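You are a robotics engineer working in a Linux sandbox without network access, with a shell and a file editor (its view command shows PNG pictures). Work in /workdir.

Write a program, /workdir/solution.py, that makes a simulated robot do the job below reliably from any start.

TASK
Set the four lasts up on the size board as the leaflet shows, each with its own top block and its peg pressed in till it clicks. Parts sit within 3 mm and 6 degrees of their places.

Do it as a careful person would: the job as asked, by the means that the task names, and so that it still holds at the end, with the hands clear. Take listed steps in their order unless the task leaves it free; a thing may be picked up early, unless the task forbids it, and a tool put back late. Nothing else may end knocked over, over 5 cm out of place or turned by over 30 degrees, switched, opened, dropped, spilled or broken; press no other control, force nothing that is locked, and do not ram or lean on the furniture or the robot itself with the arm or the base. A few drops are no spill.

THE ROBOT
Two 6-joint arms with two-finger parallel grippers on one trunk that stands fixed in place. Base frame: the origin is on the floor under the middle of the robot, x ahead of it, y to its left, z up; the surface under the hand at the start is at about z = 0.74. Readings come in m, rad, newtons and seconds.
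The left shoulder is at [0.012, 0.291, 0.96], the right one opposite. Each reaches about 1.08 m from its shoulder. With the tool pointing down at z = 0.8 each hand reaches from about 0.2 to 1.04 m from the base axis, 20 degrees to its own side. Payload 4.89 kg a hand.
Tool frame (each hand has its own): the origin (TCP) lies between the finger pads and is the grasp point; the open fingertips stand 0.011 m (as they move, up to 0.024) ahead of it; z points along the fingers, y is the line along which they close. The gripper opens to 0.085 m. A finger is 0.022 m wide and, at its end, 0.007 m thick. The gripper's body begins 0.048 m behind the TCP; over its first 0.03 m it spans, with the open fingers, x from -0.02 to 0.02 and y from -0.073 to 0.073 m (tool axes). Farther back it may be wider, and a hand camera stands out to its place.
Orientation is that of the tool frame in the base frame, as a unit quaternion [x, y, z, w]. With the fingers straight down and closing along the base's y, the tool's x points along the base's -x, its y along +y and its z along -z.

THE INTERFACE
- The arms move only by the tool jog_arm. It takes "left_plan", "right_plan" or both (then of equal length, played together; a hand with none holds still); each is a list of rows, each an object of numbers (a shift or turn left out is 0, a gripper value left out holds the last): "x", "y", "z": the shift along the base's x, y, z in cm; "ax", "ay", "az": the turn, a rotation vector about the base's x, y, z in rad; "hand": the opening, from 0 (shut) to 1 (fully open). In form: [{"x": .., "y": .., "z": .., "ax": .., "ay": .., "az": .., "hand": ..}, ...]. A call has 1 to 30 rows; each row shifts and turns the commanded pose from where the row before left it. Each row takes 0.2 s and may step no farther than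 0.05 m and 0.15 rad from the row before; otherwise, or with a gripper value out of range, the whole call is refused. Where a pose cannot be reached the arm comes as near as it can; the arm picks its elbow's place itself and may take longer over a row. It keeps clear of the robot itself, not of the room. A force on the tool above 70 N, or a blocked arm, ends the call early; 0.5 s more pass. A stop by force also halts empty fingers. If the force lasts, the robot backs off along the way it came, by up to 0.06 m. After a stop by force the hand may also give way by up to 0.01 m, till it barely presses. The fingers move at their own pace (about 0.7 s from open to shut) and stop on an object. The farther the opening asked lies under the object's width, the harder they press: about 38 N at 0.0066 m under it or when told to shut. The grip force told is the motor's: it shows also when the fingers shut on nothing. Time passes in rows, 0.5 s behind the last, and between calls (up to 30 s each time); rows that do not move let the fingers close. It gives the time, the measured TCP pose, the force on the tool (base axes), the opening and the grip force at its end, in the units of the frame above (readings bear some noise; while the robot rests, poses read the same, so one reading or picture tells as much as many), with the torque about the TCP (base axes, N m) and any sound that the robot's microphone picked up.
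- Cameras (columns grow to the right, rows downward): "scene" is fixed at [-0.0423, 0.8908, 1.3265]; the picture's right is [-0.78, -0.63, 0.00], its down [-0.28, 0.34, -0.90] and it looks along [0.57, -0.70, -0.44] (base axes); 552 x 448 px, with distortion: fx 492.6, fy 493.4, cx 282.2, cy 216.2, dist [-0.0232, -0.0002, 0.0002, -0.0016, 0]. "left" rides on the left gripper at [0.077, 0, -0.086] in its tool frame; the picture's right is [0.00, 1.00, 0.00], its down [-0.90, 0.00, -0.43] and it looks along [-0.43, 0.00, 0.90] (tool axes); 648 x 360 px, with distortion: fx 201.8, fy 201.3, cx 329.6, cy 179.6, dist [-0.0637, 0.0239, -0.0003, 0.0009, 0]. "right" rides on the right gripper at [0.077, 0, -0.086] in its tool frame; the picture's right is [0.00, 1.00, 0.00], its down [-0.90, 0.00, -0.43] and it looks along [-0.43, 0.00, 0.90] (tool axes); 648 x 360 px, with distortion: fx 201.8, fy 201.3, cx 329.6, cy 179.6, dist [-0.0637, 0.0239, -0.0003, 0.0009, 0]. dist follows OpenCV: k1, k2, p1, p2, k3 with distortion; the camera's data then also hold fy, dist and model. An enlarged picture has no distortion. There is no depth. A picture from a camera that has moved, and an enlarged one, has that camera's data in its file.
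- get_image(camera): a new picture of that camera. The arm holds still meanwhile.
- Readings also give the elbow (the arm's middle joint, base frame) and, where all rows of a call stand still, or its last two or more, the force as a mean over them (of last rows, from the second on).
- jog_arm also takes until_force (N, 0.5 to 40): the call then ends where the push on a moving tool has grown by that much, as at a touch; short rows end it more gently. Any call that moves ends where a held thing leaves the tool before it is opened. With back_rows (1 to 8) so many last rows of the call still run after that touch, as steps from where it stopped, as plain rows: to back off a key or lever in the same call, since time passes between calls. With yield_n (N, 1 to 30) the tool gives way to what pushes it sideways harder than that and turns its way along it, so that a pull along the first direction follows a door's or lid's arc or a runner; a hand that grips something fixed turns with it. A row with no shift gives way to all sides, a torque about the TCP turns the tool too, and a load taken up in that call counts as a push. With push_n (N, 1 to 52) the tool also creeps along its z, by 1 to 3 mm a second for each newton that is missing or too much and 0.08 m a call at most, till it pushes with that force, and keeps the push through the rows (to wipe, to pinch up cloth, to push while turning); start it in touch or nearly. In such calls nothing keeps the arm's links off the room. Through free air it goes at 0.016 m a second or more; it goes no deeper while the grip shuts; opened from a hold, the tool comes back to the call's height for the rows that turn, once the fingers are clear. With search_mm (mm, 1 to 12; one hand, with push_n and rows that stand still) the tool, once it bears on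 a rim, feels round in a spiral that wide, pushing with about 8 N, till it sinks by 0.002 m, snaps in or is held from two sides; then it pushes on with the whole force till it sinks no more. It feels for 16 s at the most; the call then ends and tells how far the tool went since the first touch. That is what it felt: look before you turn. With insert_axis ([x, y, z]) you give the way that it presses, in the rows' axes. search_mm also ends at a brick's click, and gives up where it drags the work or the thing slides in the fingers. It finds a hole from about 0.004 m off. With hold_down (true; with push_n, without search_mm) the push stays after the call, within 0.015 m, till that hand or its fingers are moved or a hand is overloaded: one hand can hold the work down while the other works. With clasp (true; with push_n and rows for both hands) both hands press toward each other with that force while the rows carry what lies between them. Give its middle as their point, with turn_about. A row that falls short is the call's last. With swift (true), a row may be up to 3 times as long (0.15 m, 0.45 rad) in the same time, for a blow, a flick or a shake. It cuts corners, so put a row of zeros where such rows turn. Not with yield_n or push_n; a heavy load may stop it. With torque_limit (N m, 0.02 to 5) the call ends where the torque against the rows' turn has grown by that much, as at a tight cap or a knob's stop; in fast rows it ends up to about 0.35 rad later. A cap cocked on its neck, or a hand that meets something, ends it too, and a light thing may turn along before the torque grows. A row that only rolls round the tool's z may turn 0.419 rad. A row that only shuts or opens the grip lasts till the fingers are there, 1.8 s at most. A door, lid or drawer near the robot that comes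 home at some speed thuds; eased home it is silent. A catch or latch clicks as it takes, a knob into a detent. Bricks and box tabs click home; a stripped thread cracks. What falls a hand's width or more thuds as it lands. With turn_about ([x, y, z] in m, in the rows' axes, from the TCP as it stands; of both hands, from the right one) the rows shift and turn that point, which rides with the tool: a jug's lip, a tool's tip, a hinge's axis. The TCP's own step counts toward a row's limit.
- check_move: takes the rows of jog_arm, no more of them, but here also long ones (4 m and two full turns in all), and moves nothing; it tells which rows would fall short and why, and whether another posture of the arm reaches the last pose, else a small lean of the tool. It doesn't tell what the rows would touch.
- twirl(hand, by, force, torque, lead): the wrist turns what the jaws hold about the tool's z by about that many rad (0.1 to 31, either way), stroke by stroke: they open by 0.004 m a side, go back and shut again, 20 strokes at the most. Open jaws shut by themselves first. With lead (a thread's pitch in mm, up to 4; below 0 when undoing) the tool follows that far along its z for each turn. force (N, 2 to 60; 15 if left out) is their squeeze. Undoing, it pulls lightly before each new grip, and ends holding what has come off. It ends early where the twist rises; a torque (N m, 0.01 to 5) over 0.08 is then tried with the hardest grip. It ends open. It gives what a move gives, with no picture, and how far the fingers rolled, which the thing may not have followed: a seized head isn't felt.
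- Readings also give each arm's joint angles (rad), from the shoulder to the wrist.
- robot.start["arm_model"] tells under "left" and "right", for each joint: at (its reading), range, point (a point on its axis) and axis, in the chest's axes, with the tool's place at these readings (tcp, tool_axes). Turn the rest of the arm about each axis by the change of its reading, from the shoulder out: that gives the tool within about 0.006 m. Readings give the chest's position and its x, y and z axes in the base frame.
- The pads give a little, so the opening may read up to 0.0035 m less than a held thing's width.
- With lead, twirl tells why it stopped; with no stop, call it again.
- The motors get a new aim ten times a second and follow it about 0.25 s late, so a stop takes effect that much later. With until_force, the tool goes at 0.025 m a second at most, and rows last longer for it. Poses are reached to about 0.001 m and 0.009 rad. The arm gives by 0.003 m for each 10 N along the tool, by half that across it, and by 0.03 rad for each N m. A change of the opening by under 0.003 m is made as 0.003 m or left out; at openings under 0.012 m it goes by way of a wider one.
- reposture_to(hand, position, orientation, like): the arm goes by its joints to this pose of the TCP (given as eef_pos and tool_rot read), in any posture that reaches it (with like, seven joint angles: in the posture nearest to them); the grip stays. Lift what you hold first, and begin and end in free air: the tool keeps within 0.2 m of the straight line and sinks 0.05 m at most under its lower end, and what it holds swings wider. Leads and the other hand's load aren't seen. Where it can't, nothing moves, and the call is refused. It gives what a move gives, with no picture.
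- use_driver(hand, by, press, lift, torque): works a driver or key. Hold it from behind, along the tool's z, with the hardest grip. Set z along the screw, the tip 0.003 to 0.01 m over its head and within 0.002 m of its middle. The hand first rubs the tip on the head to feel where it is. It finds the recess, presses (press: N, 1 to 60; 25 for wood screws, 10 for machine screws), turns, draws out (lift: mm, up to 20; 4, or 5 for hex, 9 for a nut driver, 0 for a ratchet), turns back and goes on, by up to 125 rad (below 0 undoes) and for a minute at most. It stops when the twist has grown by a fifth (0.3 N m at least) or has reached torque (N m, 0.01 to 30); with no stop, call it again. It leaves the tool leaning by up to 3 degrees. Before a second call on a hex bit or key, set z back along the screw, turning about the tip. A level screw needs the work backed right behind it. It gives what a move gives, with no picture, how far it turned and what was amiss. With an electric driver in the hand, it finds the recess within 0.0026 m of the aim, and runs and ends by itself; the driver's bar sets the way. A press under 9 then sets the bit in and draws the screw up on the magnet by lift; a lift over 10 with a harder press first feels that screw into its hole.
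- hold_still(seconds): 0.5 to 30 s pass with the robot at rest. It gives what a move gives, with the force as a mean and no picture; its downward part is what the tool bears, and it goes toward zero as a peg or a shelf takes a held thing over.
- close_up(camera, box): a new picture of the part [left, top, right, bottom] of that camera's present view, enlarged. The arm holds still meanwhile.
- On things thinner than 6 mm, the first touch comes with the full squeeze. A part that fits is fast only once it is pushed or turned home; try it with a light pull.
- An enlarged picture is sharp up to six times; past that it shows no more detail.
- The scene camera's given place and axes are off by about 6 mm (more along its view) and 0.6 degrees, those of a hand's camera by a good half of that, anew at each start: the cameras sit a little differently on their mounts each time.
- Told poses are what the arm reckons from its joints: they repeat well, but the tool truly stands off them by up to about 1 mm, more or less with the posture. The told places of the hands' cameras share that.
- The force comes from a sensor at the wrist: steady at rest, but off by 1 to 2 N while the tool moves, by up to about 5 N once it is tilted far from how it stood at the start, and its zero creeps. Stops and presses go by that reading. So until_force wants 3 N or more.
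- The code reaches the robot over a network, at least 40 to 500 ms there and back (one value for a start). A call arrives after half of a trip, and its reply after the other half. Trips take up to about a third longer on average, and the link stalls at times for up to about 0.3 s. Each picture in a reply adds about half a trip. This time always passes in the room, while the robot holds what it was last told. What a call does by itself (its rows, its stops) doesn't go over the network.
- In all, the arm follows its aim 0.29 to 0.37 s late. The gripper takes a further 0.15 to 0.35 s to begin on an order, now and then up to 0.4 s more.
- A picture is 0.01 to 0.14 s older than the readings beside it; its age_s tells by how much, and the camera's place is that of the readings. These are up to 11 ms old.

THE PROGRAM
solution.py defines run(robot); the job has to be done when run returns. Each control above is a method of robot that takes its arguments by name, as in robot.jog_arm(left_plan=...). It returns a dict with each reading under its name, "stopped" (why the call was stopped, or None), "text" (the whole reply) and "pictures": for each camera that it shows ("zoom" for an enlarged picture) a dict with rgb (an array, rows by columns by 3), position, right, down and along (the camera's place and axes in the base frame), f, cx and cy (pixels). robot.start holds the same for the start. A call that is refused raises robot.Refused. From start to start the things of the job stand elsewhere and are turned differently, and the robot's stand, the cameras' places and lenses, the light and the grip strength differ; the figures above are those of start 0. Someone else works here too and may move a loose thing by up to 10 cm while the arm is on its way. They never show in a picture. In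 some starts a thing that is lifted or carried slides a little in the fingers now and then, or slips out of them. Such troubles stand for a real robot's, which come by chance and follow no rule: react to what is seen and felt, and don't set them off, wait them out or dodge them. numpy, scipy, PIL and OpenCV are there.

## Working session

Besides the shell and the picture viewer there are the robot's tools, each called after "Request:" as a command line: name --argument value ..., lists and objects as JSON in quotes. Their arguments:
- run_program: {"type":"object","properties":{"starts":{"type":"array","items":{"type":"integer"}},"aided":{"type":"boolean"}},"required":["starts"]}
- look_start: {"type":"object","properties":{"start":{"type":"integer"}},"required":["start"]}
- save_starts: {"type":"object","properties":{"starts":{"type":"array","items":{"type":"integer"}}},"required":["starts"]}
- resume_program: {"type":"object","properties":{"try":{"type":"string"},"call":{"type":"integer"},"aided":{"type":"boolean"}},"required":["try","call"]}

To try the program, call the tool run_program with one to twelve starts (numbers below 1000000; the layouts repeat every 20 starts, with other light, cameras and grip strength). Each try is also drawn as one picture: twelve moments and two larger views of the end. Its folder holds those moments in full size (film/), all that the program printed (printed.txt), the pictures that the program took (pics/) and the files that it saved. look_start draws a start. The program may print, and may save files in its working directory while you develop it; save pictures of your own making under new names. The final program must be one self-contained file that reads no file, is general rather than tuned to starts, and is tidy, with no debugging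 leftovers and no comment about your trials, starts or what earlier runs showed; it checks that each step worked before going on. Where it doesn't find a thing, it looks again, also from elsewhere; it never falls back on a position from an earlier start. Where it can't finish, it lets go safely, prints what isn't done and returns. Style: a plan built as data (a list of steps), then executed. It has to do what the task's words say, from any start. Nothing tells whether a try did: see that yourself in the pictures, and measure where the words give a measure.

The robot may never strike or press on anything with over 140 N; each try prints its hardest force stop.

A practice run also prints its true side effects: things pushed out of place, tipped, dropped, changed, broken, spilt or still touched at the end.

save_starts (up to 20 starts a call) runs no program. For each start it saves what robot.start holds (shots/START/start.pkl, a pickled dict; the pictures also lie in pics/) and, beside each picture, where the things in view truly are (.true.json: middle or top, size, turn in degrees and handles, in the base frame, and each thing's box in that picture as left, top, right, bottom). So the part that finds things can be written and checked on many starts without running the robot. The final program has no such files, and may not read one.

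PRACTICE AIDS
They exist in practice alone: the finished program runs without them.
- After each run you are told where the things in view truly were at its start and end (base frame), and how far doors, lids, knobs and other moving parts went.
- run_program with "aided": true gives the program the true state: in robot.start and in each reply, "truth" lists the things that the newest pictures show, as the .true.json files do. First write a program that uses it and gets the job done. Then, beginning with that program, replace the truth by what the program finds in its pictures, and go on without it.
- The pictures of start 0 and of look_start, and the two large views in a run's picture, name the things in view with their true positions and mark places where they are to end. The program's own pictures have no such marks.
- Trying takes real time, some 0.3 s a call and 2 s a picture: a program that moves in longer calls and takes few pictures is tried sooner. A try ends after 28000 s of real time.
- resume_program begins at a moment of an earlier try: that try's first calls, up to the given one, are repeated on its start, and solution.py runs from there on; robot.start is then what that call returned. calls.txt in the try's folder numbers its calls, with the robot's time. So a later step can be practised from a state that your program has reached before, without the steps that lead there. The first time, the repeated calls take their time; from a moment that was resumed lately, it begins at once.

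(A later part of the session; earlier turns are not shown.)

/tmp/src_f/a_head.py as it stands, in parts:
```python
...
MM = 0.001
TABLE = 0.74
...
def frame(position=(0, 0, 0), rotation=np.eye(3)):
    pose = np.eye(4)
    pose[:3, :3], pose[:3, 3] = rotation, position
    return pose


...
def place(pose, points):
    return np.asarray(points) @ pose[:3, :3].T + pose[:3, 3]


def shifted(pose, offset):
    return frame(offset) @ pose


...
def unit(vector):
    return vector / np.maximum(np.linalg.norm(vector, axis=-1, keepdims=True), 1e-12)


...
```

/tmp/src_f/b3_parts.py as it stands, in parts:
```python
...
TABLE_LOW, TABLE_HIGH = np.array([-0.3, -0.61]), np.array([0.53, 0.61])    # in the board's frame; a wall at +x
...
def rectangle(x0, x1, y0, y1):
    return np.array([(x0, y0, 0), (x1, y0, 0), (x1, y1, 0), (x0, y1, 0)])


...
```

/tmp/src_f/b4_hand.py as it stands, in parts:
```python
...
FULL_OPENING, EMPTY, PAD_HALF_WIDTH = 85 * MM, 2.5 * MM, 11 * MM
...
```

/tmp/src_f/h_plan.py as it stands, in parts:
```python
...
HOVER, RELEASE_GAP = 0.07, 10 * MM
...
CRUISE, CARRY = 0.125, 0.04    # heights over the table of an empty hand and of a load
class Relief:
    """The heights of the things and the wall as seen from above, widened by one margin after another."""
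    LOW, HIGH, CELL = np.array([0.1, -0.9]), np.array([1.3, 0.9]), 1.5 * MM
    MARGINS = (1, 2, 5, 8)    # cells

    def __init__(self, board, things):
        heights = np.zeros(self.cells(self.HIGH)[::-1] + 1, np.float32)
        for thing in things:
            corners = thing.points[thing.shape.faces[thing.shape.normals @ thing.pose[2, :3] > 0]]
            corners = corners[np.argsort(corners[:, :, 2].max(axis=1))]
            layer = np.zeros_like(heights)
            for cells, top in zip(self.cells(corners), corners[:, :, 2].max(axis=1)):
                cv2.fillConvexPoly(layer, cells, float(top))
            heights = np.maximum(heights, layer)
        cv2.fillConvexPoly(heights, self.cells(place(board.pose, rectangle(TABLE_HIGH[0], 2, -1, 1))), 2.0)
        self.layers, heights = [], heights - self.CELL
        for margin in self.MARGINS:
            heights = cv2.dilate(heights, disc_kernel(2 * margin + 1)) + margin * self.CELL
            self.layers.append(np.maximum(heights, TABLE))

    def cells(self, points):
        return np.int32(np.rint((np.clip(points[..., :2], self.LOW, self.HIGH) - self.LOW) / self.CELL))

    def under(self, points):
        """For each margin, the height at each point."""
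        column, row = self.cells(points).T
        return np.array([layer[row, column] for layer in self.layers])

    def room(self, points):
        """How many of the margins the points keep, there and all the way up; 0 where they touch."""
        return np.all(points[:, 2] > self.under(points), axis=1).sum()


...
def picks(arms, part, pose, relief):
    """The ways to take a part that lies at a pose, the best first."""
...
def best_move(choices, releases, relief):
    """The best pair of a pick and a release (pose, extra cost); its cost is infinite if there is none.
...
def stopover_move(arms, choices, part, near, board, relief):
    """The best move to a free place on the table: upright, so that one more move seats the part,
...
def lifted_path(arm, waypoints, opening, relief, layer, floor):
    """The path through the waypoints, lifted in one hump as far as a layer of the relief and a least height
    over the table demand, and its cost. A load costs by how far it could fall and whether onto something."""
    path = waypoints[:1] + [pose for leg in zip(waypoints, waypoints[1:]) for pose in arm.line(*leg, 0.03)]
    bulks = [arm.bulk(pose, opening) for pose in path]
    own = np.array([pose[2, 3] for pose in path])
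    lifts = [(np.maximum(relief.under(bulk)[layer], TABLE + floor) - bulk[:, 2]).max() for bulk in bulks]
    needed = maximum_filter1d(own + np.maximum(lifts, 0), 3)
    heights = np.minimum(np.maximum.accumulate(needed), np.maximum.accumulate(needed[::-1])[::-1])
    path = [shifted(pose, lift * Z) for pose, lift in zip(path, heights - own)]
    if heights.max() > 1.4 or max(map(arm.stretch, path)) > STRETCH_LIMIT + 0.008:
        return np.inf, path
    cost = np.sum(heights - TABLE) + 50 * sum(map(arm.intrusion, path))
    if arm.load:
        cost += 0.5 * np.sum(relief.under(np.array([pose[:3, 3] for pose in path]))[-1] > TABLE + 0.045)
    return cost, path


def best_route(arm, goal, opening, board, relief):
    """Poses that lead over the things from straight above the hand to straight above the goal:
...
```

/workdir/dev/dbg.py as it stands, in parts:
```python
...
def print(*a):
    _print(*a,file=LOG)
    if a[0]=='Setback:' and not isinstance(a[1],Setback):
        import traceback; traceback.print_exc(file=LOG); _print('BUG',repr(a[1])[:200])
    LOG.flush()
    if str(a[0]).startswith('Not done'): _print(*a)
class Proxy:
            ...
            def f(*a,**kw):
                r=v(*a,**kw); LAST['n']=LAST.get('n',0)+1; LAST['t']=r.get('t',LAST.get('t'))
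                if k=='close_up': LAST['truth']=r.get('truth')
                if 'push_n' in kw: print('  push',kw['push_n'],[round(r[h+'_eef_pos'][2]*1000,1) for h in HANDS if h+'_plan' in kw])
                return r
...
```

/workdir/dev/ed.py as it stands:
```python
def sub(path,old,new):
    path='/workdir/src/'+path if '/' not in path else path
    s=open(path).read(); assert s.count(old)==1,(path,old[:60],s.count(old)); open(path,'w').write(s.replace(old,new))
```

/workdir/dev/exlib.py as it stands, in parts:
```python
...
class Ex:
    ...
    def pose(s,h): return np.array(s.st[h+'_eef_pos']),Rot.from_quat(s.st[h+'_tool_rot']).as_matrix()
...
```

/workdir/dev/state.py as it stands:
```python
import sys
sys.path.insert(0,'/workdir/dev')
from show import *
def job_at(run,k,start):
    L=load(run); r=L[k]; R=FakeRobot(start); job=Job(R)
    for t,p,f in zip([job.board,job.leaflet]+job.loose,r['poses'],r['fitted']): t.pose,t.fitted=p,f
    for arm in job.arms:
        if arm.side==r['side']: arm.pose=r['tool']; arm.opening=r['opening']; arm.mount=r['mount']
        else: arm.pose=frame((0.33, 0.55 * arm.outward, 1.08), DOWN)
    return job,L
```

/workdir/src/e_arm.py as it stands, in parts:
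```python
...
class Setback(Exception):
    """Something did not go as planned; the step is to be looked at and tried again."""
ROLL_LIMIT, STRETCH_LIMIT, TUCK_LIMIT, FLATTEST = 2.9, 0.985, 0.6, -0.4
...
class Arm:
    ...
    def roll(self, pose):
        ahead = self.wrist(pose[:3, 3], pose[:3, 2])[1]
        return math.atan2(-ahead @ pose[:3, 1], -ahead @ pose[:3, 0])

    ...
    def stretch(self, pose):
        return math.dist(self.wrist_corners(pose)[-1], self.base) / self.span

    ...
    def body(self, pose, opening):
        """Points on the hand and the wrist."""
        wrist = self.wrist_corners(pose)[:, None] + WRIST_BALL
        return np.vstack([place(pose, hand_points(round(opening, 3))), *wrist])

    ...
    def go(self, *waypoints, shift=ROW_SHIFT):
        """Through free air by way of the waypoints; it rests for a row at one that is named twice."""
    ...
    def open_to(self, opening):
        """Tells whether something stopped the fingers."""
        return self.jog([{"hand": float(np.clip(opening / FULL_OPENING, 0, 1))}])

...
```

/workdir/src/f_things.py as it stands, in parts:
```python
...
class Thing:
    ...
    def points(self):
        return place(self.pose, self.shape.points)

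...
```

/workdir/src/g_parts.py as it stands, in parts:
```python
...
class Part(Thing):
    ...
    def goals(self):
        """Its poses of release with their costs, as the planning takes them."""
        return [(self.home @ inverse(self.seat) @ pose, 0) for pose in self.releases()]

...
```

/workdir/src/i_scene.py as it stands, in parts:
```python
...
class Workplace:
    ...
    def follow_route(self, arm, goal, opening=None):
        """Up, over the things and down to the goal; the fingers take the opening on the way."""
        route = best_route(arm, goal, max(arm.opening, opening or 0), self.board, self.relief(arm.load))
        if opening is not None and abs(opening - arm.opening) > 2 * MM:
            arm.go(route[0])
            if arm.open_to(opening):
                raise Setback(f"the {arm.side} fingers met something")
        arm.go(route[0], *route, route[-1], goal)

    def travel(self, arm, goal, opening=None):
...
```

```bash
cd /workdir && cat src/a_head.py src/g_parts.py; tail -40 runs/051_start127/printed.txt | cut -c1-220
```

```text
"""Sets four shoe lasts up on the size board: lasts into their pockets, top blocks onto
the lasts, pegs through the blocks till they click.

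Things are found by fitting their shapes to the edges in the hand cameras' pictures.
Lengths are in metres unless a name or comment says mm; a pose is a 4 x 4 matrix.
"""
import functools
import itertools
import math
import operator
from collections import Counter, namedtuple

import cv2
import numpy as np
from scipy.ndimage import maximum_filter1d
from scipy.spatial import ConvexHull
from scipy.spatial.transform import Rotation

MM = 0.001
TABLE = 0.74
COLOURS = ("white", "blue", "yellow", "red")
HANDS = ("left", "right")
X, Y, Z = np.eye(3)


# ---------------------------------------------------------------- poses

def turn(vector):
    return Rotation.from_rotvec(vector).as_matrix()


def rotvec(matrix):
    return Rotation.from_matrix(matrix[:3, :3]).as_rotvec()


def frame(position=(0, 0, 0), rotation=np.eye(3)):
    pose = np.eye(4)
    pose[:3, :3], pose[:3, 3] = rotation, position
    return pose


def inverse(pose):
    return frame(-pose[:3, :3].T @ pose[:3, 3], pose[:3, :3].T)


def place(pose, points):
    return np.asarray(points) @ pose[:3, :3].T + pose[:3, 3]


def shifted(pose, offset):
    return frame(offset) @ pose


def turned(pose, vector, about):
    return frame(about, turn(vector)) @ frame(-np.asarray(about)) @ pose


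def difference(start, end):
    """The shift and the turn from one pose to another, in the base frame."""
    return np.r_[end[:3, 3] - start[:3, 3], rotvec(end[:3, :3] @ start[:3, :3].T)]


def unit(vector):
    return vector / np.maximum(np.linalg.norm(vector, axis=-1, keepdims=True), 1e-12)


def angle_between(a, b):
    return float(np.arccos(np.clip(unit(a) @ unit(b), -1, 1)))


def swing(a, b):
    """The shortest turn that takes direction a to direction b."""
    axis = np.cross(a, b)
    if np.linalg.norm(axis) < 1e-9:
        axis = np.cross(a, X if abs(a[0]) < 0.9 else Y)
    return turn(unit(axis) * angle_between(a, b))


def heading(vector):
    return float(np.arctan2(vector[1], vector[0]))


# ---------------------------------------------------------------- the parts, and how each kind is handled

# held: the tool's pose in the part's frame once the fingers are shut; onto: the same as they come down;
# play: how far the part may then lie off to the side or askew, as a share of what is usual
Grip = namedtuple("Grip", "held onto width cost play", defaults=[1])
LEANS = np.radians([0, 15, -15, 30, -30, 45, -45, 58, -58])


def pinches(spot, across, down, bite, width, lean):
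    """The two tool poses that pinch a spot. The fingers close along across, lean from down about that
    line, and reach down by bite past the spot."""
    along = turn(lean * across) @ down
    sine, cosine = abs(np.sin(lean)), np.cos(lean)
    chord = min(bite / max(sine, 1e-6), 2 * PAD_HALF_WIDTH) / cosine
    ahead = np.sign(lean) * np.cross(across, down)
    tip = (spot + (bite - PAD_HALF_WIDTH * sine) * down
           + (bite * sine / cosine - chord / 2 + PAD_HALF_WIDTH * cosine) * ahead)
    return [frame(tip - fingertip(width) * along, np.stack([np.cross(y, along), y, along], axis=1))
            for y in (across, -across)]


def on_table(shape, rotation):
    """The pose in which the shape, so turned, touches z = 0 and has its centre over the origin."""
    return frame(-np.r_[rotation[:2] @ shape.centre, (shape.points @ rotation[2]).min()], rotation)


class Part(Thing):
    """A thing to be fitted to another (base); seat is its place in that one's frame, and target holds
    the lines on that one by which it is aimed.

    STATIONS: where it pauses on its way in, from the place of release. AIMS: the offsets of one try after
    another. SHORT, OVERRUN: how far above and below the place of release it may come to a stop.
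    PLAY: the twists by which it may lie off its seat, LEEWAY the shift and the tilt up to which it then
    counts as seated, and LIKENESS the least score for that.
    HOLDS: spots between opposite faces (mm, on the largest size), each with the axis across them.
    """
    OVERRUN, LIKENESS = 5 * MM, 0.58

    def __init__(self, name, colour, shape, base, seat, *postures):
        super().__init__(name, shape, colour, *postures)
        self.colour, self.scale, self.base, self.seat, self.target = colour, SCALE[colour], base, seat, base.shape
        self.failures = []    # the picks that went wrong
        self.times_set_down = 0

    @property
    def home(self):
        """Its place, by that of the board."""
        return (self.base.home if isinstance(self.base, Part) else self.base.pose) @ self.seat

    def misgivings(self, arm, grip):
        """What it costs that this arm, grips of this width, and those from this direction have failed before."""
        as_wide = [pick.grip for pick in self.failures if abs(pick.grip.width - grip.width) < 3 * MM]
        alike = sum(other.held[:3, 2] @ grip.held[:3, 2] > 0.98 for other in as_wide)
        return 0.4 * sum(pick.arm is arm for pick in self.failures) + 0.25 * (len(as_wide) ** 2 + alike ** 3)

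    def settle(self, arm):
        """What the hand does between putting it in and letting go."""

    def goals(self):
        """Its poses of release with their costs, as the planning takes them."""
        return [(self.home @ inverse(self.seat) @ pose, 0) for pose in self.releases()]

    def releases(self):
        """The poses at which the hand may let go of it, in the base's frame."""
        return [self.seat]

    def places(self):
        """The poses at which it may then come to rest."""
        return [self.seat]

    def mishaps(self):
        """Cocked, just above its seat."""
        if not self.base.fitted:
            return []
        seat = shifted(self.base.pose @ self.seat, 7 * MM * Z)
        return [turned(seat, seat[:3, :3] @ (roll, pitch, 0), place(seat, self.shape.centre))
                for roll, pitch in itertools.product((0, -0.3, 0.3), repeat=2)]

    def stopovers(self):
        """For each way it can rest, upright first: that pose on z = 0 and those from which it settles
        into it, with their costs."""
        def ways(rest, angles):
            tilts = [0 * X] + [angle * axis for angle in angles for axis in (X, -X, Y, -Y)]
            return [(on_table(self.shape, turn(tilt) @ rest[:3, :3]), 9 * np.linalg.norm(tilt)) for tilt in tilts]

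        return [ways(self.rests[0], (0.3, 0.6))] + [ways(rest, (0.45, 0.9)) for rest in self.falls]

    def grips(self, pose):
        """The ways in which it can be held, as it lies at a pose."""
        return self.upright_grips() + (self.rescues(tuple(pose[2, :3].round(4))) if pose[2, 2] < 0.95 else [])

    @functools.cache
    def rescues(self, up):
        """Grips on a part that has fallen over: at one of its HOLDS, or else just across its middle."""
        grips, up, skin = [], unit(np.array(up)), np.vstack([self.shape.skin, self.shape.points])
        ways = [(self.scale * MM * np.array(spot), across, lean, 3)
                for spot, across in self.HOLDS if abs(across @ up) < 0.5 for lean in LEANS]
        ways += [(self.shape.centre + lift * up, swing(Z, up) @ turn(yaw * Z) @ X, 0, 15)
                 for yaw in np.radians(range(0, 180, 15)) for lift in (0, 10 * MM)]
        for (spot, across, lean, cost), bite in itertools.product(ways, (10 * MM, 5 * MM)):
            along = turn(lean * across) @ unit(np.cross(across, np.cross(across, up)))
            axes = np.stack([np.cross(across, along), across, along], axis=1)
            x, y, z = ((skin - spot) @ axes).T
            y = y[(np.abs(x) < PAD_HALF_WIDTH) & (np.abs(y) < FULL_OPENING / 2) & (bite - 0.04 < z) & (z < bite)]
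            if len(y) < 10 or (width := np.ptp(y)) > FULL_OPENING - 18 * MM:
                continue
            tool = frame(spot + (y.min() + width / 2) * across + (bite - fingertip(width)) * along, axes)
            shut, ajar = (place(tool, finger_points(round(width + spare, 3))) for spare in (0, 10 * MM))
            if (shut @ up).min() > (skin @ up).min() + 2 * MM and not self.shape.hides(10 * up, ajar, 0).any():
                grips += [Grip(way, way, width, cost + 100 * width - 300 * bite)
                          for way in (tool, tool @ frame(rotation=turn(np.pi * Z)))]
        return grips


class Last(Part):
    """It is aimed a little ahead: its toe is rounded below, but its heel would catch on the pocket's rim."""
    STATIONS = MM * np.array([(0, 0, 25), (0, 0, 12), (0, 0, 10)])
    AIMS = MM * np.array([(1.8, 0, 0), (3, 0, 0), (2.3, 1, 0), (2.3, -1, 0)])
    SHORT, PLAY, LEEWAY = 2.2 * MM, freedom((0.01, 0.01, MM), (0.02, 0.02, 0.2)), (2.3 * MM, 0.02)
    HOLDS = (((-65, 1, 50), X), ((-65, 1, 58), X), ((-12, 12, 16), Z), ((-12, -8, 16), Z), ((-12, 2, 14), Y))

    def __init__(self, colour, board):
        shape = last_shape(colour)
        super().__init__(f"{colour} last", colour, shape, board, pocket_pose(colour), [frame()],
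                         [lying(shape, down) for down in (Y, -Y, 0.4 * X + Z)])

    def settle(self, arm):
        """Draws it back to the pocket's wall, then leaves it a little room to give way to its block."""
        ahead = self.base.pose[:3, 0]
        arm.rise(0.8 * MM)
        arm.feel(-9 * MM * ahead, shift=0.8 * MM)
        arm.feel(1.5 * MM * ahead)

    @functools.cache
    def upright_grips(self):
        """Best by the waist, where it balances; else by the neck above the heel, across or lengthwise."""
        scale, wall = self.scale, self.scale * LAST_SECTIONS[NOTCH_BACK, 0]
        waist, neck = (wall + 24 * MM, scale * 2.7 * MM, 15 * MM), (wall - 12 * MM, scale * MM, scale * 60 * MM)
        ways = [(waist, Y, 6 * MM, scale * 58 * MM, LEANS[LEANS >= 0], 0, 0.1),
                (neck, Y, scale * 13 * MM, scale * 28 * MM, LEANS, 1.5 + 4 * scale ** 8, 1),
                (scale * MM * np.array([-65, 1, 58]), X, scale * 13 * MM, scale * 55 * MM, LEANS, 7, 1)]
        return [Grip(tool, tool, width, extra + 6 * lean ** 2 + 0.7 * (tool[0, 0] < -0.1), play)
                for spot, across, bite, width, leans, extra, play in ways for lean in leans
                for tool in pinches(np.array(spot), across, -Z, bite, width, lean)]


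class Block(Part):
    """It is brought back against the last's neck, which gives way and guides it down."""
    STATIONS = MM * np.array([(3, 0, 52), (4, 0, 21), (0, 0, 20)])
    AIMS = MM * np.array([(-1.4, 0, 0), (-0.6, 0, 0), (-2.4, 0, 0), (-1.2, 1, 0), (-1.2, -1, 0)])
    SHORT, PLAY, LEEWAY = 3 * MM, freedom((3 * MM, 3 * MM, 0), (0, 0, 0.02)), (2.8 * MM, 0.02)
    HOLDS = (((-7, 2, 40), X), ((-7, 13, 40), X), ((-7, -9, 40), X), ((-20, 2, 38), Y), ((-5, 2, 48), Y))

    def __init__(self, colour, last):
        shape, top, self.hole = block_shapes(colour)
        super().__init__(f"{colour} top block", colour, shape, last, frame(), [lying(shape, -Z)],
                         [lying(shape, down) for down in (Y, -Y, -X, X + Z)])
        self.seated_shape = top

    @functools.cache
    def upright_grips(self):
        """Across the ridge, ahead of the back face, if need be with the hand askew; or by the end faces."""
        scale, (back, _, foot), (front, *_) = self.scale, self.shape.points.min(axis=0), self.shape.points.max(axis=0)
        grips, width = [], scale * 38 * MM
        for lean, ahead in itertools.product(LEANS, MM * np.array([0, 3, 6])):
            spot = np.array([ahead - 16.5 * MM, scale * 2.6 * MM, scale * 52 * MM])
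            for tool, skew in itertools.product(pinches(spot, Y, -Z, scale * 8 * MM, width, lean), (0, 0.17, -0.17)):
                grips.append(Grip(tool, turned(tool, skew * X, spot), width,
                                  10 * lean ** 2 + 200 * ahead + 15 * abs(skew) + 0.5 * (tool[0, 0] < 0)))
        spot = np.array([(back + front) / 2, scale * 1.6 * MM, foot + 9 * MM])
        return grips + [Grip(tool, tool, front - back, 2 + 3 * lean ** 2) for lean in LEANS[:5]
                        for tool in pinches(spot, X, -Z, 6.5 * MM, front - back, lean)]


class Peg(Part):
    """The hand lets go of it before it binds in the hole: from there on it would lever the last about."""
    OVERRUN, LIKENESS = 0, FAIR
    ENTRY = 15 * MM    # how deep the hand puts it in
    STATIONS = np.outer(ENTRY + MM * np.array([18, 7, 5]), Z)
    AIMS = MM * np.array([(-0.3, 0, 0), (0, 0, 0), (-2, 0, 0), (0, 2, 0), (0, -2, 0), (2, 0, 0)])
    SHORT, PLAY, LEEWAY = 7 * MM, freedom((MM, MM, 4 * MM), (0.02, 0.02, 0)), (7 * MM, 0.12)

    def __init__(self, colour, block):
        shape, self.length = peg_shape(colour), shaft_length(colour)
        super().__init__(f"{colour} peg", colour, shape, block, frame(SCALE[colour] * (PEG_HOLE + LAST_TOP * Z)),
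                         [lying(shape, X), frame((HOLDER_FLOOR + self.length) * Z)],
                         [on_table(shape, turn(np.pi * Y))], [on_table(shape, turn(tilt * Y)) for tilt in (0.9, 2)])
        self.target, self.clicked = block.hole, False

    def lose(self, where):
        super().lose(where)
        self.clicked = False

    def gap(self, pose, other):
        axis = np.outer([HEAD_LENGTH, -self.length], Z)
        return np.linalg.norm(place(pose, axis) - place(other, axis), axis=1).max()

    def credible(self, pose, views, others):
        """Any edge will do for a white head, so it has to be colourless inside, too."""
        head = place(pose, np.vstack([circle(HEAD_LENGTH * Z * part, 0.8 * HEAD_RADIUS) for part in (0.2, 0.5, 0.8)]))
        greys = []
        for view in views:
            shown = view.shows(view.project(head)) & ~view.behind_hand(head) & ~behind(view, head, others)
            greys += list(view.pick(view.cue("steel"), view.project(head[shown])))
        return self.colour != "white" or sum(greys) > 0.7 * len(greys)

    def releases(self):
        return [self.seat @ frame((self.length - self.ENTRY) * Z, turn(spin * Z))
                for spin in np.radians(range(0, 360, 20))]

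    def places(self):
        return [shifted(self.seat, height * Z) for height in np.arange(0, self.length - 0.01, 7 * MM)]

    def stopovers(self):
        tilts = ((self.rests[0][:3, :3], 0), (turn(1.1 * Y), 3), (turn(2.1 * Y), 3), (turn(0.6 * Y), 6))
        return [[(on_table(self.shape, tilt @ turn(spin * Z)), cost)
                 for tilt, cost in tilts for spin in np.radians(range(0, 360, 30))]]

    def grips(self, pose):
        """By the head, so that the camera sees the shaft; a lying peg with a lean, to stand it up.
        Where there is no room for that, by the shaft or by the head's two faces."""
        head, width, down = HEAD_LENGTH / 2 * Z, 2 * HEAD_RADIUS, -pose[2, :3]
        sides = [turn(spin * Z) @ Y for spin in np.radians(range(0, 180, 30))]
        if down[2] < -0.7:
            ways = [(head, across, -Z, 6.3 * MM, width, lean, 2 * lean ** 2) for across in sides for lean in LEANS[:5]]
        elif down[2] > 0.7:
            ways = [(-24 * MM * Z, across, Z, 8 * MM, 2 * SHAFT_RADIUS, lean, 0) for across in sides for lean in LEANS]
        else:
            across = unit(np.cross(down, Z))
            ways = [(head, across, down, 6.3 * MM, width, lean, 0)
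                    for lean in np.radians([0, 20, 30, 40, 50, -20, -30, -40, -50])]
            ways += [(-14 * MM * Z, across, down, 3.5 * MM, 2 * SHAFT_RADIUS, lean, 8) for lean in LEANS[:5]]
            for lean, offset in itertools.product(LEANS[:5], MM * np.array([0, 5, -5])):
                slant = turn(lean * Z) @ np.cross(Z, across)
                spot = head - 6 * MM * slant + offset * np.cross(slant, Z)
                ways.append((spot, Z, slant, 2.3 * MM, HEAD_LENGTH, 0, 8 + 100 * abs(offset)))
        return [Grip(tool, tool, width, cost + 15 * max(0.4 - angle_between(head - place(tool, CAMERA_PLACE), -Z), 0))
                for *way, width, lean, cost in ways for tool in pinches(*way, width, lean)]
Not done: set the red top block in its place
Not done: set the white peg in its place
Not done: press the white peg in till it clicks
Not done: set the blue peg in its place
Not done: press the blue peg in till it clicks
Not done: set the yellow peg in its place
Not done: press the yellow peg in till it clicks
Not done: set the red peg in its place
Not done: press the red peg in till it clicks
Not done: look the board over
```

```bash
cd /workdir && cat > /tmp/q.py <<'E'
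import sys
sys.path.insert(0,'/workdir/dev')
from state import *
np.set_printoptions(precision=3,suppress=True,linewidth=200)
job,L=job_at('051_start127',62,127)
part=job.blocks[3]
print(part.pose, job.leaflet.pose, job.board.pose)
print([ (i,r['side']) for i,r in enumerate(L)][-6:])
relief=job.relief(part)
ch=picks(job.arms,part,part.pose,relief) if part.pose is not None else []
print(len(ch))
for a in job.arms: print(a.side,a.pose[:3,3],a.stretch(a.pose))
E
python3 /tmp/q.py; grep -n -i "setback\|locate\|bring" runs/051_start127/printed.txt | cut -c1-200 | tail -20; cat dev/dbg.py
```

```text
None [[ 1.     0.007  0.     0.753]
 [-0.007  1.     0.    -0.008]
 [ 0.     0.     1.     0.74 ]
 [ 0.     0.     0.     1.   ]] [[ 1.    -0.001  0.     0.463]
 [ 0.001  1.     0.    -0.009]
 [ 0.     0.     1.     0.74 ]
 [ 0.     0.     0.     1.   ]]
[(57, 'left'), (58, 'left'), (59, 'left'), (60, 'left'), (61, 'left'), (62, 'left')]
0
left [0.907 0.262 0.95 ] 0.9284346064090124
right [ 0.33 -0.55  1.08] 0.48876163821684165
import pickle,time,sys
np.set_printoptions(suppress=True,precision=2,linewidth=200)
REC=[]; QUIET=[0]; LOG=open('dbg.txt','w'); _print=print; LAST={}
def print(*a):
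    _print(*a,file=LOG)
    if a[0]=='Setback:' and not isinstance(a[1],Setback):
        import traceback; traceback.print_exc(file=LOG); _print('BUG',repr(a[1])[:200])
    LOG.flush()
    if str(a[0]).startswith('Not done'): _print(*a)
class Proxy:
    def __init__(s,r): s._r=r
    def __getattr__(s,k):
        v=getattr(s._r,k)
        if k in('close_up','jog_arm','hold_still'):
            def f(*a,**kw):
                r=v(*a,**kw); LAST['n']=LAST.get('n',0)+1; LAST['t']=r.get('t',LAST.get('t'))
                if k=='close_up': LAST['truth']=r.get('truth')
                if 'push_n' in kw: print('  push',kw['push_n'],[round(r[h+'_eef_pos'][2]*1000,1) for h in HANDS if h+'_plan' in kw])
                return r
            return f
        return v
def d6(a,b):
    d=difference(a,b); return np.r_[d[:3]*1000,np.degrees(d[3:])].round(1)
def s6(a,b): return ' '.join('%g'%(x+0) for x in d6(a,b))
_pic=Arm.picture
_vi=View.__init__
def vi(self,picture,*a): _vi(self,picture,*a); self.raw=picture['rgb']; self.n=None
View.__init__=vi
def picture(self,points):
    before=self.pose
    v=_pic(self,points); v.n=len(REC); REC.append(dict(side=self.side,pic=dict(rgb=cv2.imencode('.png',np.uint8(v.raw))[1],position=v.told[:3,3],right=v.told[:3,0],down=v.told[:3,1],along=v.told[:3,2],f=v.f,cx=v.middle[0],cy=v.middle[1]),tool=v.tool,opening=self.opening,mount=self.mount,balance=self.balance,hold=self.hold,load=self.load and self.load.name,poses=[t.pose for t in [JOB.board,JOB.leaflet]+JOB.loose],fitted=[t.fitted for t in [JOB.board,JOB.leaflet]+JOB.loose],truth=LAST.get('truth'),fits=[],track=d6(before,self.pose),call=LAST['n'])); return v
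Arm.picture=picture
_re=Thing.refit
def refit(self,pose,views,others,twists=ON_TABLE,reach=None,shape=None):
    f=_re(self,pose,views,others,twists,reach,shape); who=sys._getframe(1).f_code.co_name
    if who in('confirm','take_aim'):
        REC[views[0].n]['fits'].append((who,self.name,pose,f.pose)); print('  #%d %s %s %.2f %.2f'%(views[0].n,who,self.name.split()[-1],f.score,f.seen),s6(pose,f.pose))
    if who in('refit','seated','<genexpr>'): QUIET.append((f,pose,self))
    return f
Thing.refit=refit
_mh=Job.measure_hold
def mh(self,arm,*a):
    h=arm.hold; del QUIET[:]
    view,shown=_mh(self,arm,*a)
    c=frame(place(inverse(h),(0,0,0.013))); REC[view.n]['fits'].append(('hold',arm.load.name,arm.pose@h,arm.pose@arm.hold))
    print('  #%d hold %.2f/%.2f'%(view.n,QUIET[0][0].score,max(q[0].score for q in QUIET)),s6(h@c,arm.hold@c),'open %.1f'%(arm.opening*1000),'' if shown else 'UNSEEN')
    return view,shown
Job.measure_hold=mh
_se=Workplace.seated
def se(self,part,views):
    del QUIET[:]; r=_se(self,part,views)
    own=[q for q in QUIET if q[2] is part]
    if own:
        f,seat,_=max(own,key=lambda q:q[0].score); c=frame(part.shape.centre)
        if f.seen>0:
            print('  #%d seated %s %s base %.2f own %.2f'%(views[0].n,part.name,r or 'NO',QUIET[0][0].score,f.score),s6(seat@c,f.pose@c))
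            for v in views: REC[v.n]['fits'].append(('seated',part.name,seat,f.pose))
    return r
Workplace.seated=se
_feel=Arm.feel
def feel(self,off,*a,**k):
    p=self.pose; t=_feel(self,off,*a,**k); who=sys._getframe(1).f_code.co_name if off[2]<-0.002 else 'back'
    if who!='pick_up' or t: print('  feel',who,t,'left %.1f'%((off-self.pose[:3,3]+p[:3,3])@unit(off)*1000-2*(who=='put_in')),self.force)
    return t
Arm.feel=feel
_bd=Arm.bear_down
def bd(self,f,idle):
    _bd(self,f,idle); print('  push',(self.pose[:3,3]*1000).round(1),(self.force-idle).round(1))
Arm.bear_down=bd
_note=Arm.note
def note(self,reply):
    _note(self,reply)
    for line in reply['text'].splitlines():
        if 'heard' in line: print('  SOUND',line[:100],repr(reply.get('heard')))
    if reply['stopped'] and 'as much as was asked' not in reply['stopped']: print('  STOP',reply['stopped'][:90],self.pose[:3,3],'t',reply['t'])
Arm.note=note
_pu=Job.pick_up
def pu(self,part,pick):
    g=pick.grip; print('==',part.name,pick.arm.side,'cost %.1f tilt %d cam %s w %.0f'%(pick.cost,np.degrees(angle_between((part.pose@g.onto)[:3,2],-Z)),'t' if g.held[0,0]>0 else 'h',g.width*1000),part.centre.round(3),'t',LAST['t'],'call',LAST['n'])
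    return _pu(self,part,pick)
Job.pick_up=pu
_find=Workplace.find
def find(self,thing,views,fallen=False,decoys=()):
    r=_find(self,thing,views,fallen,decoys)
    if fallen or not r or sys._getframe(1).f_code.co_name=='review':
        print('  find',thing.name,r,[v.n for v in views],(thing.centre.round(3).tolist(),'up',thing.pose[2,:3]) if r else '')
        if r:
            for v in views: REC[v.n]['fits'].append(('find',thing.name,thing.pose,thing.pose))
    return r
Workplace.find=find
_wi=Workplace.__init__
def wi(self,robot):
    global JOB; JOB=self; _wi(self,robot)
Workplace.__init__=wi
_run=run
def run(robot):
    try: _run(Proxy(robot))
    finally: pickle.dump(REC,open('log.pkl','wb'))
```

```bash
cd /workdir && tail -32 runs/051_start127/dbg.txt | cut -c1-200; cat > /tmp/q.py <<'E'
import sys
sys.path.insert(0,'/workdir/dev')
from state import *
np.set_printoptions(precision=3,suppress=True,linewidth=200)
job,L=job_at('051_start127',62,127)
part=job.blocks[3]
part.pose=[f for f in L[62]['fits'] if f[0]=='find'][-1][2]
relief=job.relief(part)
ch=picks(job.arms,part,part.pose,relief) if part.pose is not None else []
print(len(ch))
for a in job.arms: print(a.side,a.pose[:3,3],a.stretch(a.pose))
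direct=best_move(ch,part.goals(),relief); print('direct',direct.cost)
so=stopover_move(job.arms,ch,part,part.centre,job.board,relief); print('so',so.cost)
for mv in (direct,so):
  if mv.pick:
    pick=mv.pick; arm=pick.arm
    goal=shifted(part.pose@pick.grip.onto,HOVER*Z)
    print('goal',goal[:3,3],goal[:3,2],arm.stretch(goal),arm.roll(goal),arm.roll(arm.pose))
    rel=job.relief(None)
    c,path=lifted_path(arm,[arm.pose,goal],FULL_OPENING,rel,3,CRUISE)
    for p in path: print(p[:3,3],p[:3,2],round(arm.stretch(p),3),round(arm.roll(p),2))
E
python3 /tmp/q.py
```

```text
  #58 confirm block 0.00 1.00 0 0 0 0 0 0
Setback: the red top block is not where it was
  find red top block True [59, 60] ([0.925, 0.243, 0.753], 'up', array([0., 0., 1.]))
  find red top block True [61, 62] ([0.925, 0.242, 0.753], 'up', array([0., 0., 1.]))
== red top block left cost 7.4 tilt 17 cam h w 30 [0.93 0.24 0.75] t 538.7 call 223
Setback: there is no free way for the left hand
== red top block left cost 8.8 tilt 17 cam h w 30 [0.93 0.24 0.75] t 538.7 call 223
Setback: there is no free way for the left hand
== red top block left cost 12.2 tilt 17 cam h w 30 [0.93 0.24 0.75] t 538.7 call 223
Setback: there is no free way for the left hand
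== red top block left cost 14.7 tilt 31 cam h w 30 [0.93 0.24 0.75] t 538.7 call 223
Setback: there is no free way for the left hand
== red top block left cost 17.6 tilt 31 cam h w 30 [0.93 0.24 0.75] t 538.7 call 223
Setback: there is no free way for the left hand
== red top block left cost 22.5 tilt 31 cam h w 30 [0.93 0.24 0.75] t 538.7 call 223
Setback: there is no free way for the left hand
== red top block left cost 28.6 tilt 17 cam h w 30 [0.93 0.24 0.75] t 538.7 call 223
Setback: there is no free way for the left hand
== red top block left cost 35.1 tilt 31 cam h w 30 [0.93 0.24 0.75] t 538.7 call 223
Setback: there is no free way for the left hand
== red top block left cost 46.6 tilt 17 cam h w 30 [0.93 0.24 0.75] t 538.7 call 223
Setback: there is no free way for the left hand
Not done: set the red top block in its place
Not done: set the white peg in its place
Not done: press the white peg in till it clicks
Not done: set the blue peg in its place
Not done: press the blue peg in till it clicks
Not done: set the yellow peg in its place
Not done: press the yellow peg in till it clicks
Not done: set the red peg in its place
Not done: press the red peg in till it clicks
Not done: look the board over
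9
left [0.907 0.262 0.95 ] 0.9284346064090124
right [ 0.33 -0.55  1.08] 0.48876163821684165
direct 9.831486348085793
so 9.531486348085794
goal [0.923 0.257 0.845] [ 0.158 -0.262 -0.952] 0.8904630798425853 -1.636478298886339 0.9138858147404859
[0.907 0.262 1.995] [ 0.135  0.15  -0.979] 1.781 0.91
[0.908 0.262 1.995] [ 0.137  0.127 -0.982] 1.78 0.77
[0.909 0.262 1.995] [ 0.139  0.105 -0.985] 1.78 0.63
[0.91  0.261 1.995] [ 0.14   0.082 -0.987] 1.78 0.49
[0.911 0.261 1.995] [ 0.142  0.059 -0.988] 1.78 0.35
[0.912 0.261 1.995] [ 0.144  0.036 -0.989] 1.779 0.21
[0.912 0.26  1.995] [ 0.145  0.013 -0.989] 1.779 0.06
[0.913 0.26  1.995] [ 0.147 -0.011 -0.989] 1.778 -0.08
[0.914 0.26  1.995] [ 0.148 -0.034 -0.988] 1.777 -0.22
[0.915 0.259 1.995] [ 0.149 -0.058 -0.987] 1.776 -0.36
[0.916 0.259 1.995] [ 0.151 -0.081 -0.985] 1.776 -0.5
[0.917 0.259 1.996] [ 0.152 -0.104 -0.983] 1.775 -0.64
[0.917 0.259 2.025] [ 0.153 -0.127 -0.98 ] 1.805 -0.79
[0.918 0.258 2.028] [ 0.154 -0.151 -0.977] 1.808 -0.93
[0.919 0.258 2.028] [ 0.155 -0.173 -0.973] 1.807 -1.07
[0.92  0.258 2.031] [ 0.156 -0.196 -0.968] 1.808 -1.21
[0.921 0.257 2.031] [ 0.156 -0.218 -0.963] 1.807 -1.35
[0.922 0.257 2.031] [ 0.157 -0.241 -0.958] 1.806 -1.49
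[0.923 0.257 2.03 ] [ 0.158 -0.262 -0.952] 1.803 -1.64
goal [0.923 0.257 0.845] [ 0.158 -0.262 -0.952] 0.8904630798425853 -1.636478298886339 0.9138858147404859
[0.907 0.262 1.995] [ 0.135  0.15  -0.979] 1.781 0.91
[0.908 0.262 1.995] [ 0.137  0.127 -0.982] 1.78 0.77
[0.909 0.262 1.995] [ 0.139  0.105 -0.985] 1.78 0.63
[0.91  0.261 1.995] [ 0.14   0.082 -0.987] 1.78 0.49
[0.911 0.261 1.995] [ 0.142  0.059 -0.988] 1.78 0.35
[0.912 0.261 1.995] [ 0.144  0.036 -0.989] 1.779 0.21
[0.912 0.26  1.995] [ 0.145  0.013 -0.989] 1.779 0.06
[0.913 0.26  1.995] [ 0.147 -0.011 -0.989] 1.778 -0.08
[0.914 0.26  1.995] [ 0.148 -0.034 -0.988] 1.777 -0.22
[0.915 0.259 1.995] [ 0.149 -0.058 -0.987] 1.776 -0.36
[0.916 0.259 1.995] [ 0.151 -0.081 -0.985] 1.776 -0.5
[0.917 0.259 1.996] [ 0.152 -0.104 -0.983] 1.775 -0.64
[0.917 0.259 2.025] [ 0.153 -0.127 -0.98 ] 1.805 -0.79
[0.918 0.258 2.028] [ 0.154 -0.151 -0.977] 1.808 -0.93
[0.919 0.258 2.028] [ 0.155 -0.173 -0.973] 1.807 -1.07
[0.92  0.258 2.031] [ 0.156 -0.196 -0.968] 1.808 -1.21
[0.921 0.257 2.031] [ 0.156 -0.218 -0.963] 1.807 -1.35
[0.922 0.257 2.031] [ 0.157 -0.241 -0.958] 1.806 -1.49
[0.923 0.257 2.03 ] [ 0.158 -0.262 -0.952] 1.803 -1.64
```

```bash
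cd /workdir && cat src/b2_table.py | head -30; cat >> /tmp/q.py <<'E'
print('-----')
board=job.board
def drawn_in(pose): return shifted(pose, 0.04 * unit((arm.base - pose[:3, 3]) * (1, 1, 0)))
def within(pose, near, far): return shifted(pose, (np.clip(pose[0, 3], near, far) - pose[0, 3]) * X)
ends, edge = (arm.pose, goal), board.pose[0, 3]
detours = [[], [drawn_in(pose) for pose in ends], [within(pose, 0.45, edge + 0.12) for pose in ends]]
for layer, floor in ((3, CRUISE), (3, CARRY), (2, CARRY), (0, 0)):
    for i,d in enumerate(detours):
        c,path=lifted_path(arm,[arm.pose,*d,goal],FULL_OPENING,rel,layer,floor)
        print(layer,floor,i,c,max(p[2,3] for p in path),max(map(arm.stretch,path)), path[0][2,3],path[-1][2,3])
print('room start',rel.room(arm.body(arm.pose,FULL_OPENING)),'goal',rel.room(arm.body(goal,FULL_OPENING)),rel.room(arm.body(goal,pick.opening)),pick.opening)
print(arm.body(arm.pose,FULL_OPENING)[:,0].max(),arm.body(goal,FULL_OPENING)[:,0].max(),arm.body(goal,pick.opening)[:,0].max(), board.pose[0,3]+TABLE_HIGH[0])
print(job.leaflet.points.min(0),job.leaflet.points.max(0))
E
python3 /tmp/q.py | sed -n '/-----/,$p'
```

```text
# Sections through the largest last with its block on, from heel to toe, in mm: x, the middle's y,
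# then (half width, height) from the sole up. The other sizes are scaled copies.
LAST_SECTIONS = MM * np.array([
    [-94.5, 0.7, 3.5, 0.0, 3.0, 9.3, 2.0, 20.6, 0.9, 31.8, 1.0, 35.2, 0.8, 38.0, 0.8, 45.1, 0.6, 45.8],
    [-92.5, 0.6, 9.4, 0.0, 9.5, 9.1, 8.4, 20.7, 5.8, 31.8, 4.7, 37.7, 4.6, 43.3, 4.1, 57.6, 3.5, 61.7],
    [-88.5, 0.4, 16.1, 0.0, 16.9, 8.9, 15.9, 20.8, 13.4, 31.8, 10.2, 38.7, 8.3, 45.8, 8.2, 63.9, 8.0, 70.7],
    [-82.0, 0.4, 21.3, 0.0, 22.4, 9.0, 21.4, 20.9, 18.3, 31.8, 14.1, 38.8, 11.5, 46.5, 11.5, 66.1, 10.7, 75.6],
    [-74.0, 0.4, 24.3, 0.0, 26.0, 9.5, 24.6, 20.9, 20.8, 31.8, 16.4, 38.9, 13.1, 46.8, 13.2, 66.7, 12.1, 75.6],
    [-64.0, 0.6, 25.8, 0.0, 27.7, 9.4, 26.1, 21.0, 21.8, 31.8, 17.5, 39.1, 13.9, 47.1, 13.7, 67.0, 13.0, 75.6],
    [-51.0, 1.1, 25.8, 0.0, 27.6, 9.0, 26.4, 21.1, 21.7, 31.8, 17.5, 39.4, 13.9, 47.6, 13.4, 67.4, 13.0, 75.6],
    [-37.8, 1.7, 25.5, 0.0, 27.5, 8.7, 26.3, 20.9, 22.1, 31.8, 17.5, 39.5, 13.9, 47.9, 13.7, 67.6, 13.1, 75.6],
    [-26.0, 2.1, 25.7, 0.0, 27.5, 8.7, 26.2, 20.8, 22.2, 31.8, 17.8, 39.6, 13.9, 48.0, 13.8, 67.6, 13.4, 75.6],
    [-17.0, 2.5, 25.8, 0.0, 27.7, 8.7, 26.4, 20.8, 22.3, 31.8, 18.0, 39.7, 14.1, 48.0, 13.7, 67.6, 13.4, 75.6],
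    [-12.5, 2.7, 26.2, 0.0, 28.0, 8.8, 26.6, 20.9, 22.6, 31.8, 18.4, 39.8, 14.5, 48.1, 14.0, 66.8, 13.3, 74.7],
    [-6.7, 2.7, 27.0, 0.0, 28.6, 9.0, 27.3, 20.9, 22.7, 31.8, 19.2, 40.2, 15.8, 48.7, 14.5, 64.4, 12.8, 71.0],
    [4.9, 2.8, 28.8, 0.0, 30.6, 8.9, 28.8, 20.2, 23.5, 31.8, 21.0, 40.1, 17.9, 48.1, 15.1, 58.2, 12.0, 62.3],
    [14.0, 2.3, 31.2, 0.0, 32.7, 8.4, 30.8, 19.7, 24.7, 31.8, 22.3, 39.1, 19.1, 46.0, 14.8, 52.5, 10.6, 55.6],
    [24.6, 1.5, 33.5, 0.0, 35.2, 7.7, 33.3, 19.4, 26.2, 31.8, 23.2, 36.9, 19.3, 41.9, 14.1, 45.7, 8.7, 47.8],
    [35.0, 0.8, 35.3, 0.0, 36.9, 8.1, 35.1, 18.4, 29.3, 27.7, 24.4, 32.3, 19.0, 35.8, 13.3, 38.4, 7.5, 40.2],
    [46.0, 0.3, 35.6, 0.0, 37.2, 7.0, 35.5, 16.5, 29.6, 24.2, 24.7, 28.2, 18.9, 31.3, 12.9, 33.5, 7.1, 35.0],
    [56.0, -0.3, 34.7, 1.3, 36.5, 6.5, 34.5, 15.0, 28.8, 21.9, 23.8, 25.2, 18.2, 27.9, 12.4, 30.3, 6.5, 31.1],
    [66.3, -0.9, 32.4, 2.7, 34.0, 7.2, 32.0, 14.7, 26.9, 20.3, 22.3, 23.3, 17.1, 25.9, 11.6, 28.0, 5.7, 28.6],
    [77.0, -1.6, 27.5, 3.9, 28.6, 8.3, 26.9, 14.0, 22.8, 18.4, 19.4, 21.1, 14.9, 22.9, 9.8, 24.5, 4.6, 25.6],
    [86.0, -2.2, 20.3, 5.6, 20.9, 9.6, 19.5, 13.7, 16.5, 16.3, 14.5, 17.9, 11.1, 19.6, 7.1, 20.7, 3.1, 21.4],
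    [91.5, -2.7, 11.9, 7.0, 12.0, 9.6, 11.2, 12.4, 9.6, 13.4, 8.7, 14.1, 6.4, 15.0, 4.0, 16.1, 1.4, 16.3],
    [94.5, -3.0, 2.6, 8.0, 2.6, 8.9, 2.6, 10.1, 2.5, 10.2, 2.5, 10.3, 1.6, 10.4, 0.3, 10.9, 0.3, 11.5],
])
-----
3 0.125 0 inf 2.030787692246232 1.8084272340939815 1.9950277592706755 2.029695078283
3 0.125 1 inf 2.0280290966352577 1.8015580124399353 1.9950277592706755 2.0280290966352577
3 0.125 2 inf 2.0280290966352577 1.8015580124399353 1.9950277592706755 2.0280290966352577
3 0.04 0 inf 2.030787692246232 1.8084272340939815 1.9950277592706755 2.029695078283
3 0.04 1 inf 2.0280290966352577 1.8015580124399353 1.9950277592706755 2.0280290966352577
3 0.04 2 inf 2.0280290966352577 1.8015580124399353 1.9950277592706755 2.0280290966352577
2 0.04 0 inf 1.984093433885306 1.7599336772073977 0.9504268625327555 1.9813595986085843
2 0.04 1 inf 1.9792231571370473 1.7497099442933692 0.9791561125271445 1.9792231571370473
2 0.04 2 inf 1.9792231571370473 1.7497099442933692 0.9928736850544231 1.9792231571370473
0 0 0 inf 1.967281148985386 1.739735197426538 0.9504268625327555 1.967281148985386
0 0 1 inf 1.9672005617718116 1.7370158081508684 0.9504268625327555 1.9672005617718116
0 0 2 inf 1.9672005617718116 1.7370158081508684 0.9507975918659627 1.9672005617718116
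room start 3 goal 0 1 0.048158730158730165
0.9690558427280116 0.9929394547887425 0.9882251243618186 0.9930606358846927
[ 0.751 -0.219  0.74 ] [0.947 0.202 1.005]
```

```bash
cd /workdir && cp -r src /tmp/src_g && grep -n "TABLE_HIGH\|TABLE_LOW" src/*.py && grep -n "\.under(\|\.room(" src/*.py | cut -c1-160 && python3 - <<'E'
import sys
sys.path.insert(0,'dev')
from ed import sub
sub('src/h_plan.py','''    """The heights of the things and the wall as seen from above, widened by one margin after another."""''',
'''    """The heights of the things as seen from above, widened by one margin after another, and the wall."""''')
sub('src/h_plan.py','''        cv2.fillConvexPoly(heights, self.cells(place(board.pose, rectangle(TABLE_HIGH[0], 2, -1, 1))), 2.0)
        self.layers, heights = [], heights - self.CELL
''','''        self.wall = board.pose @ frame(TABLE_HIGH[0] * X)
        self.layers, heights = [], heights - self.CELL
''')
sub('src/h_plan.py','''    def room(self, points):
        """How many of the margins the points keep, there and all the way up; 0 where they touch."""
        return np.all(points[:, 2] > self.under(points), axis=1).sum()
''','''    def to_wall(self, points):
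        return ((self.wall[:3, 3] - points) @ self.wall[:3, 0]).min()

    def room(self, points):
        """How many of the margins the points keep, there and all the way up; 0 where they touch."""
        above = np.all(points[:, 2] > self.under(points), axis=1)
        return np.sum(above & (self.CELL * np.cumsum(self.MARGINS) < self.to_wall(points)))
''')
sub('src/h_plan.py','''    over the table demand, and its cost. A load costs by how far it could fall and whether onto something."""
''','''    over the table demand, and its cost. It may come no nearer to the wall than its ends lie.
    A load costs by how far it could fall and whether onto something."""
''')
sub('src/h_plan.py','''    if heights.max() > 1.4 or max(map(arm.stretch, path)) > STRETCH_LIMIT + 0.008:
        return np.inf, path
    cost = np.sum(heights - TABLE) + 50 * sum(map(arm.intrusion, path))
''','''    nearness = np.array([max(0.025 - relief.to_wall(bulk), 0) for bulk in bulks])
    if nearness.max() > nearness[[0, -1]].max() + MM or max(map(arm.stretch, path)) > STRETCH_LIMIT + 0.008:
        return np.inf, path
    cost = np.sum(heights - TABLE + 50 * nearness) + 50 * sum(map(arm.intrusion, path))
''')
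sub('src/i_scene.py','''        """Up, over the things and down to the goal; the fingers take the opening on the way."""
        route = best_route(arm, goal, max(arm.opening, opening or 0), self.board, self.relief(arm.load))
        if opening is not None and abs(opening - arm.opening) > 2 * MM:
            arm.go(route[0])
            if arm.open_to(opening):
                raise Setback(f"the {arm.side} fingers met something")
        arm.go(route[0], *route, route[-1], goal)
''','''        """Up, over the things and down to the goal. The fingers narrow to the opening before they cross over,
        or widen to it afterwards."""
        change = 0 if opening is None else opening - arm.opening
        route = best_route(arm, goal, arm.opening + min(change, 0), self.board, self.relief(arm.load))
        waypoints, done = [route[0], *route, route[-1], goal], 0
        if abs(change) > 2 * MM:
            done = 1 if change < 0 else -2
            arm.go(*waypoints[:done])
            if arm.open_to(opening):
                raise Setback(f"the {arm.side} fingers met something")
        arm.go(*waypoints[done:])
''')
E
python3 dev/build.py dev/dbg.py; cat dev/plantest.py | head -70
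```

```text
src/b3_parts.py:12:TABLE_LOW, TABLE_HIGH = np.array([-0.3, -0.61]), np.array([0.53, 0.61])    # in the board's frame; a wall at +x
src/h_plan.py:26:        cv2.fillConvexPoly(heights, self.cells(place(board.pose, rectangle(TABLE_HIGH[0], 2, -1, 1))), 2.0)
src/i_scene.py:120:            return (np.all((TABLE_LOW < local) & (local < TABLE_HIGH))
src/h_plan.py:42:        return np.all(points[:, 2] > self.under(points), axis=1).sum()
src/h_plan.py:56:    return (np.inf, 3, 1, 0, 0)[relief.room(arm.body(pose, opening))]
src/h_plan.py:90:        if relief.room(spot + disc) >= 3 and all(np.linalg.norm(spot - other) > 0.07 for other in spots):
src/h_plan.py:127:    lifts = [(np.maximum(relief.under(bulk)[layer], TABLE + floor) - bulk[:, 2]).max() for bulk in bulks]
src/h_plan.py:135:        cost += 0.5 * np.sum(relief.under(np.array([pose[:3, 3] for pose in path]))[-1] > TABLE + 0.045)
src/i_scene.py:68:                if arm.reaches(pose) and relief.room(arm.body(pose, FULL_OPENING)) >= 3:
src/i_scene.py:124:            return allowed(pose) and relief.under(place(pose, thing.shape.skin))[2].max() > TABLE + MM
src/j_job.py:99:                if not arm.reaches(station(offset)) or relief.room(arm.body(station(2 * MM * Z), arm.opening)) == 0:
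exec(open('dev/lib.py').read())
def scene(n):
    P=pickle.load(open('/workdir/dev/prep.pkl','rb'))[n]['P']; return P
board=Thing('board',board_shape(),'wood'); leaf=Thing('leaflet',leaflet_shape(),'paper'); H=[Thing('holder',holder_shape(),'wood') for _ in 'ab']
L=[Last(c,board) for c in COLOURS]; Bk=[Block(c,l) for c,l in zip(COLOURS,L)]; Pg=[Peg(c,b) for c,b in zip(COLOURS,Bk)]
things=[board,leaf]+H+L+Bk+Pg
import os
cache=pickle.load(open('dev/poses.pkl','rb')) if os.path.exists('dev/poses.pkl') else {}
for n in map(int,sys.argv[1:]):
    if n not in cache:
        S,V,P=survey_set(n); board.pose=P['board']; known=[board]
        for t in [leaf]+L+H+Bk+Pg:
            def allowed(p):
                c=place(p,t.shape.centre); l=place(inverse(board.pose),c)[:2]
                return np.all(l>TABLE_LOW-0.1)&np.all(l<TABLE_HIGH) and not any(k.name==t.name and np.linalg.norm(k.centre-c)<0.05 for k in known)
            t.pose=t.search([v for v in V if (v.tag=='leaflet')==(t.name=='leaflet')],known,[shifted(r,TABLE*Z) for r in t.rests],allowed).pose; known.append(t)
        cache[n]=[t.pose for t in things]; pickle.dump(cache,open('dev/poses.pkl','wb'))
    for t,p in zip(things,cache[n]): t.pose=p
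    R=FakeRobot(n); arms=[Arm(R,h) for h in HANDS]; o=[]; t0=time.time()
    for p in L+Bk+Pg:
        rel=Relief(board,[t for t in things if t is not p]); ch=picks(arms,p,p.pose,rel); m=best_move(ch,[(p.base.pose@r,0) for r in p.releases()],rel); tag=''
        if m.cost>5:
            m2=stopover_move(arms,ch,p,p.centre,board,rel)
            if m2.cost<m.cost: m=m2; tag='*'
        nm=p.name[0]+p.name.split()[-1][0].upper()
        if not m.pick: o.append(nm+' NONE')
        elif m.cost>2.9 or tag: g=m.pick.grip; o.append('%s%s%s%.1f/%d/%d%s'%(tag,nm,m.pick.arm.side[0],m.cost,np.degrees(angle_between((p.pose@g.onto)[:3,2],-Z)),np.degrees(angle_between((m.release@g.held)[:3,2],-Z)),'w%.0f'%(g.width*1000)+('' if 0 else 'k' if g.onto is not g.held and abs(g.onto-g.held).max()>0.01 else '')))
        p.pose=p.base.pose@p.seat
    print(n,'%.1fs'%(time.time()-t0),*o,flush=True)
```

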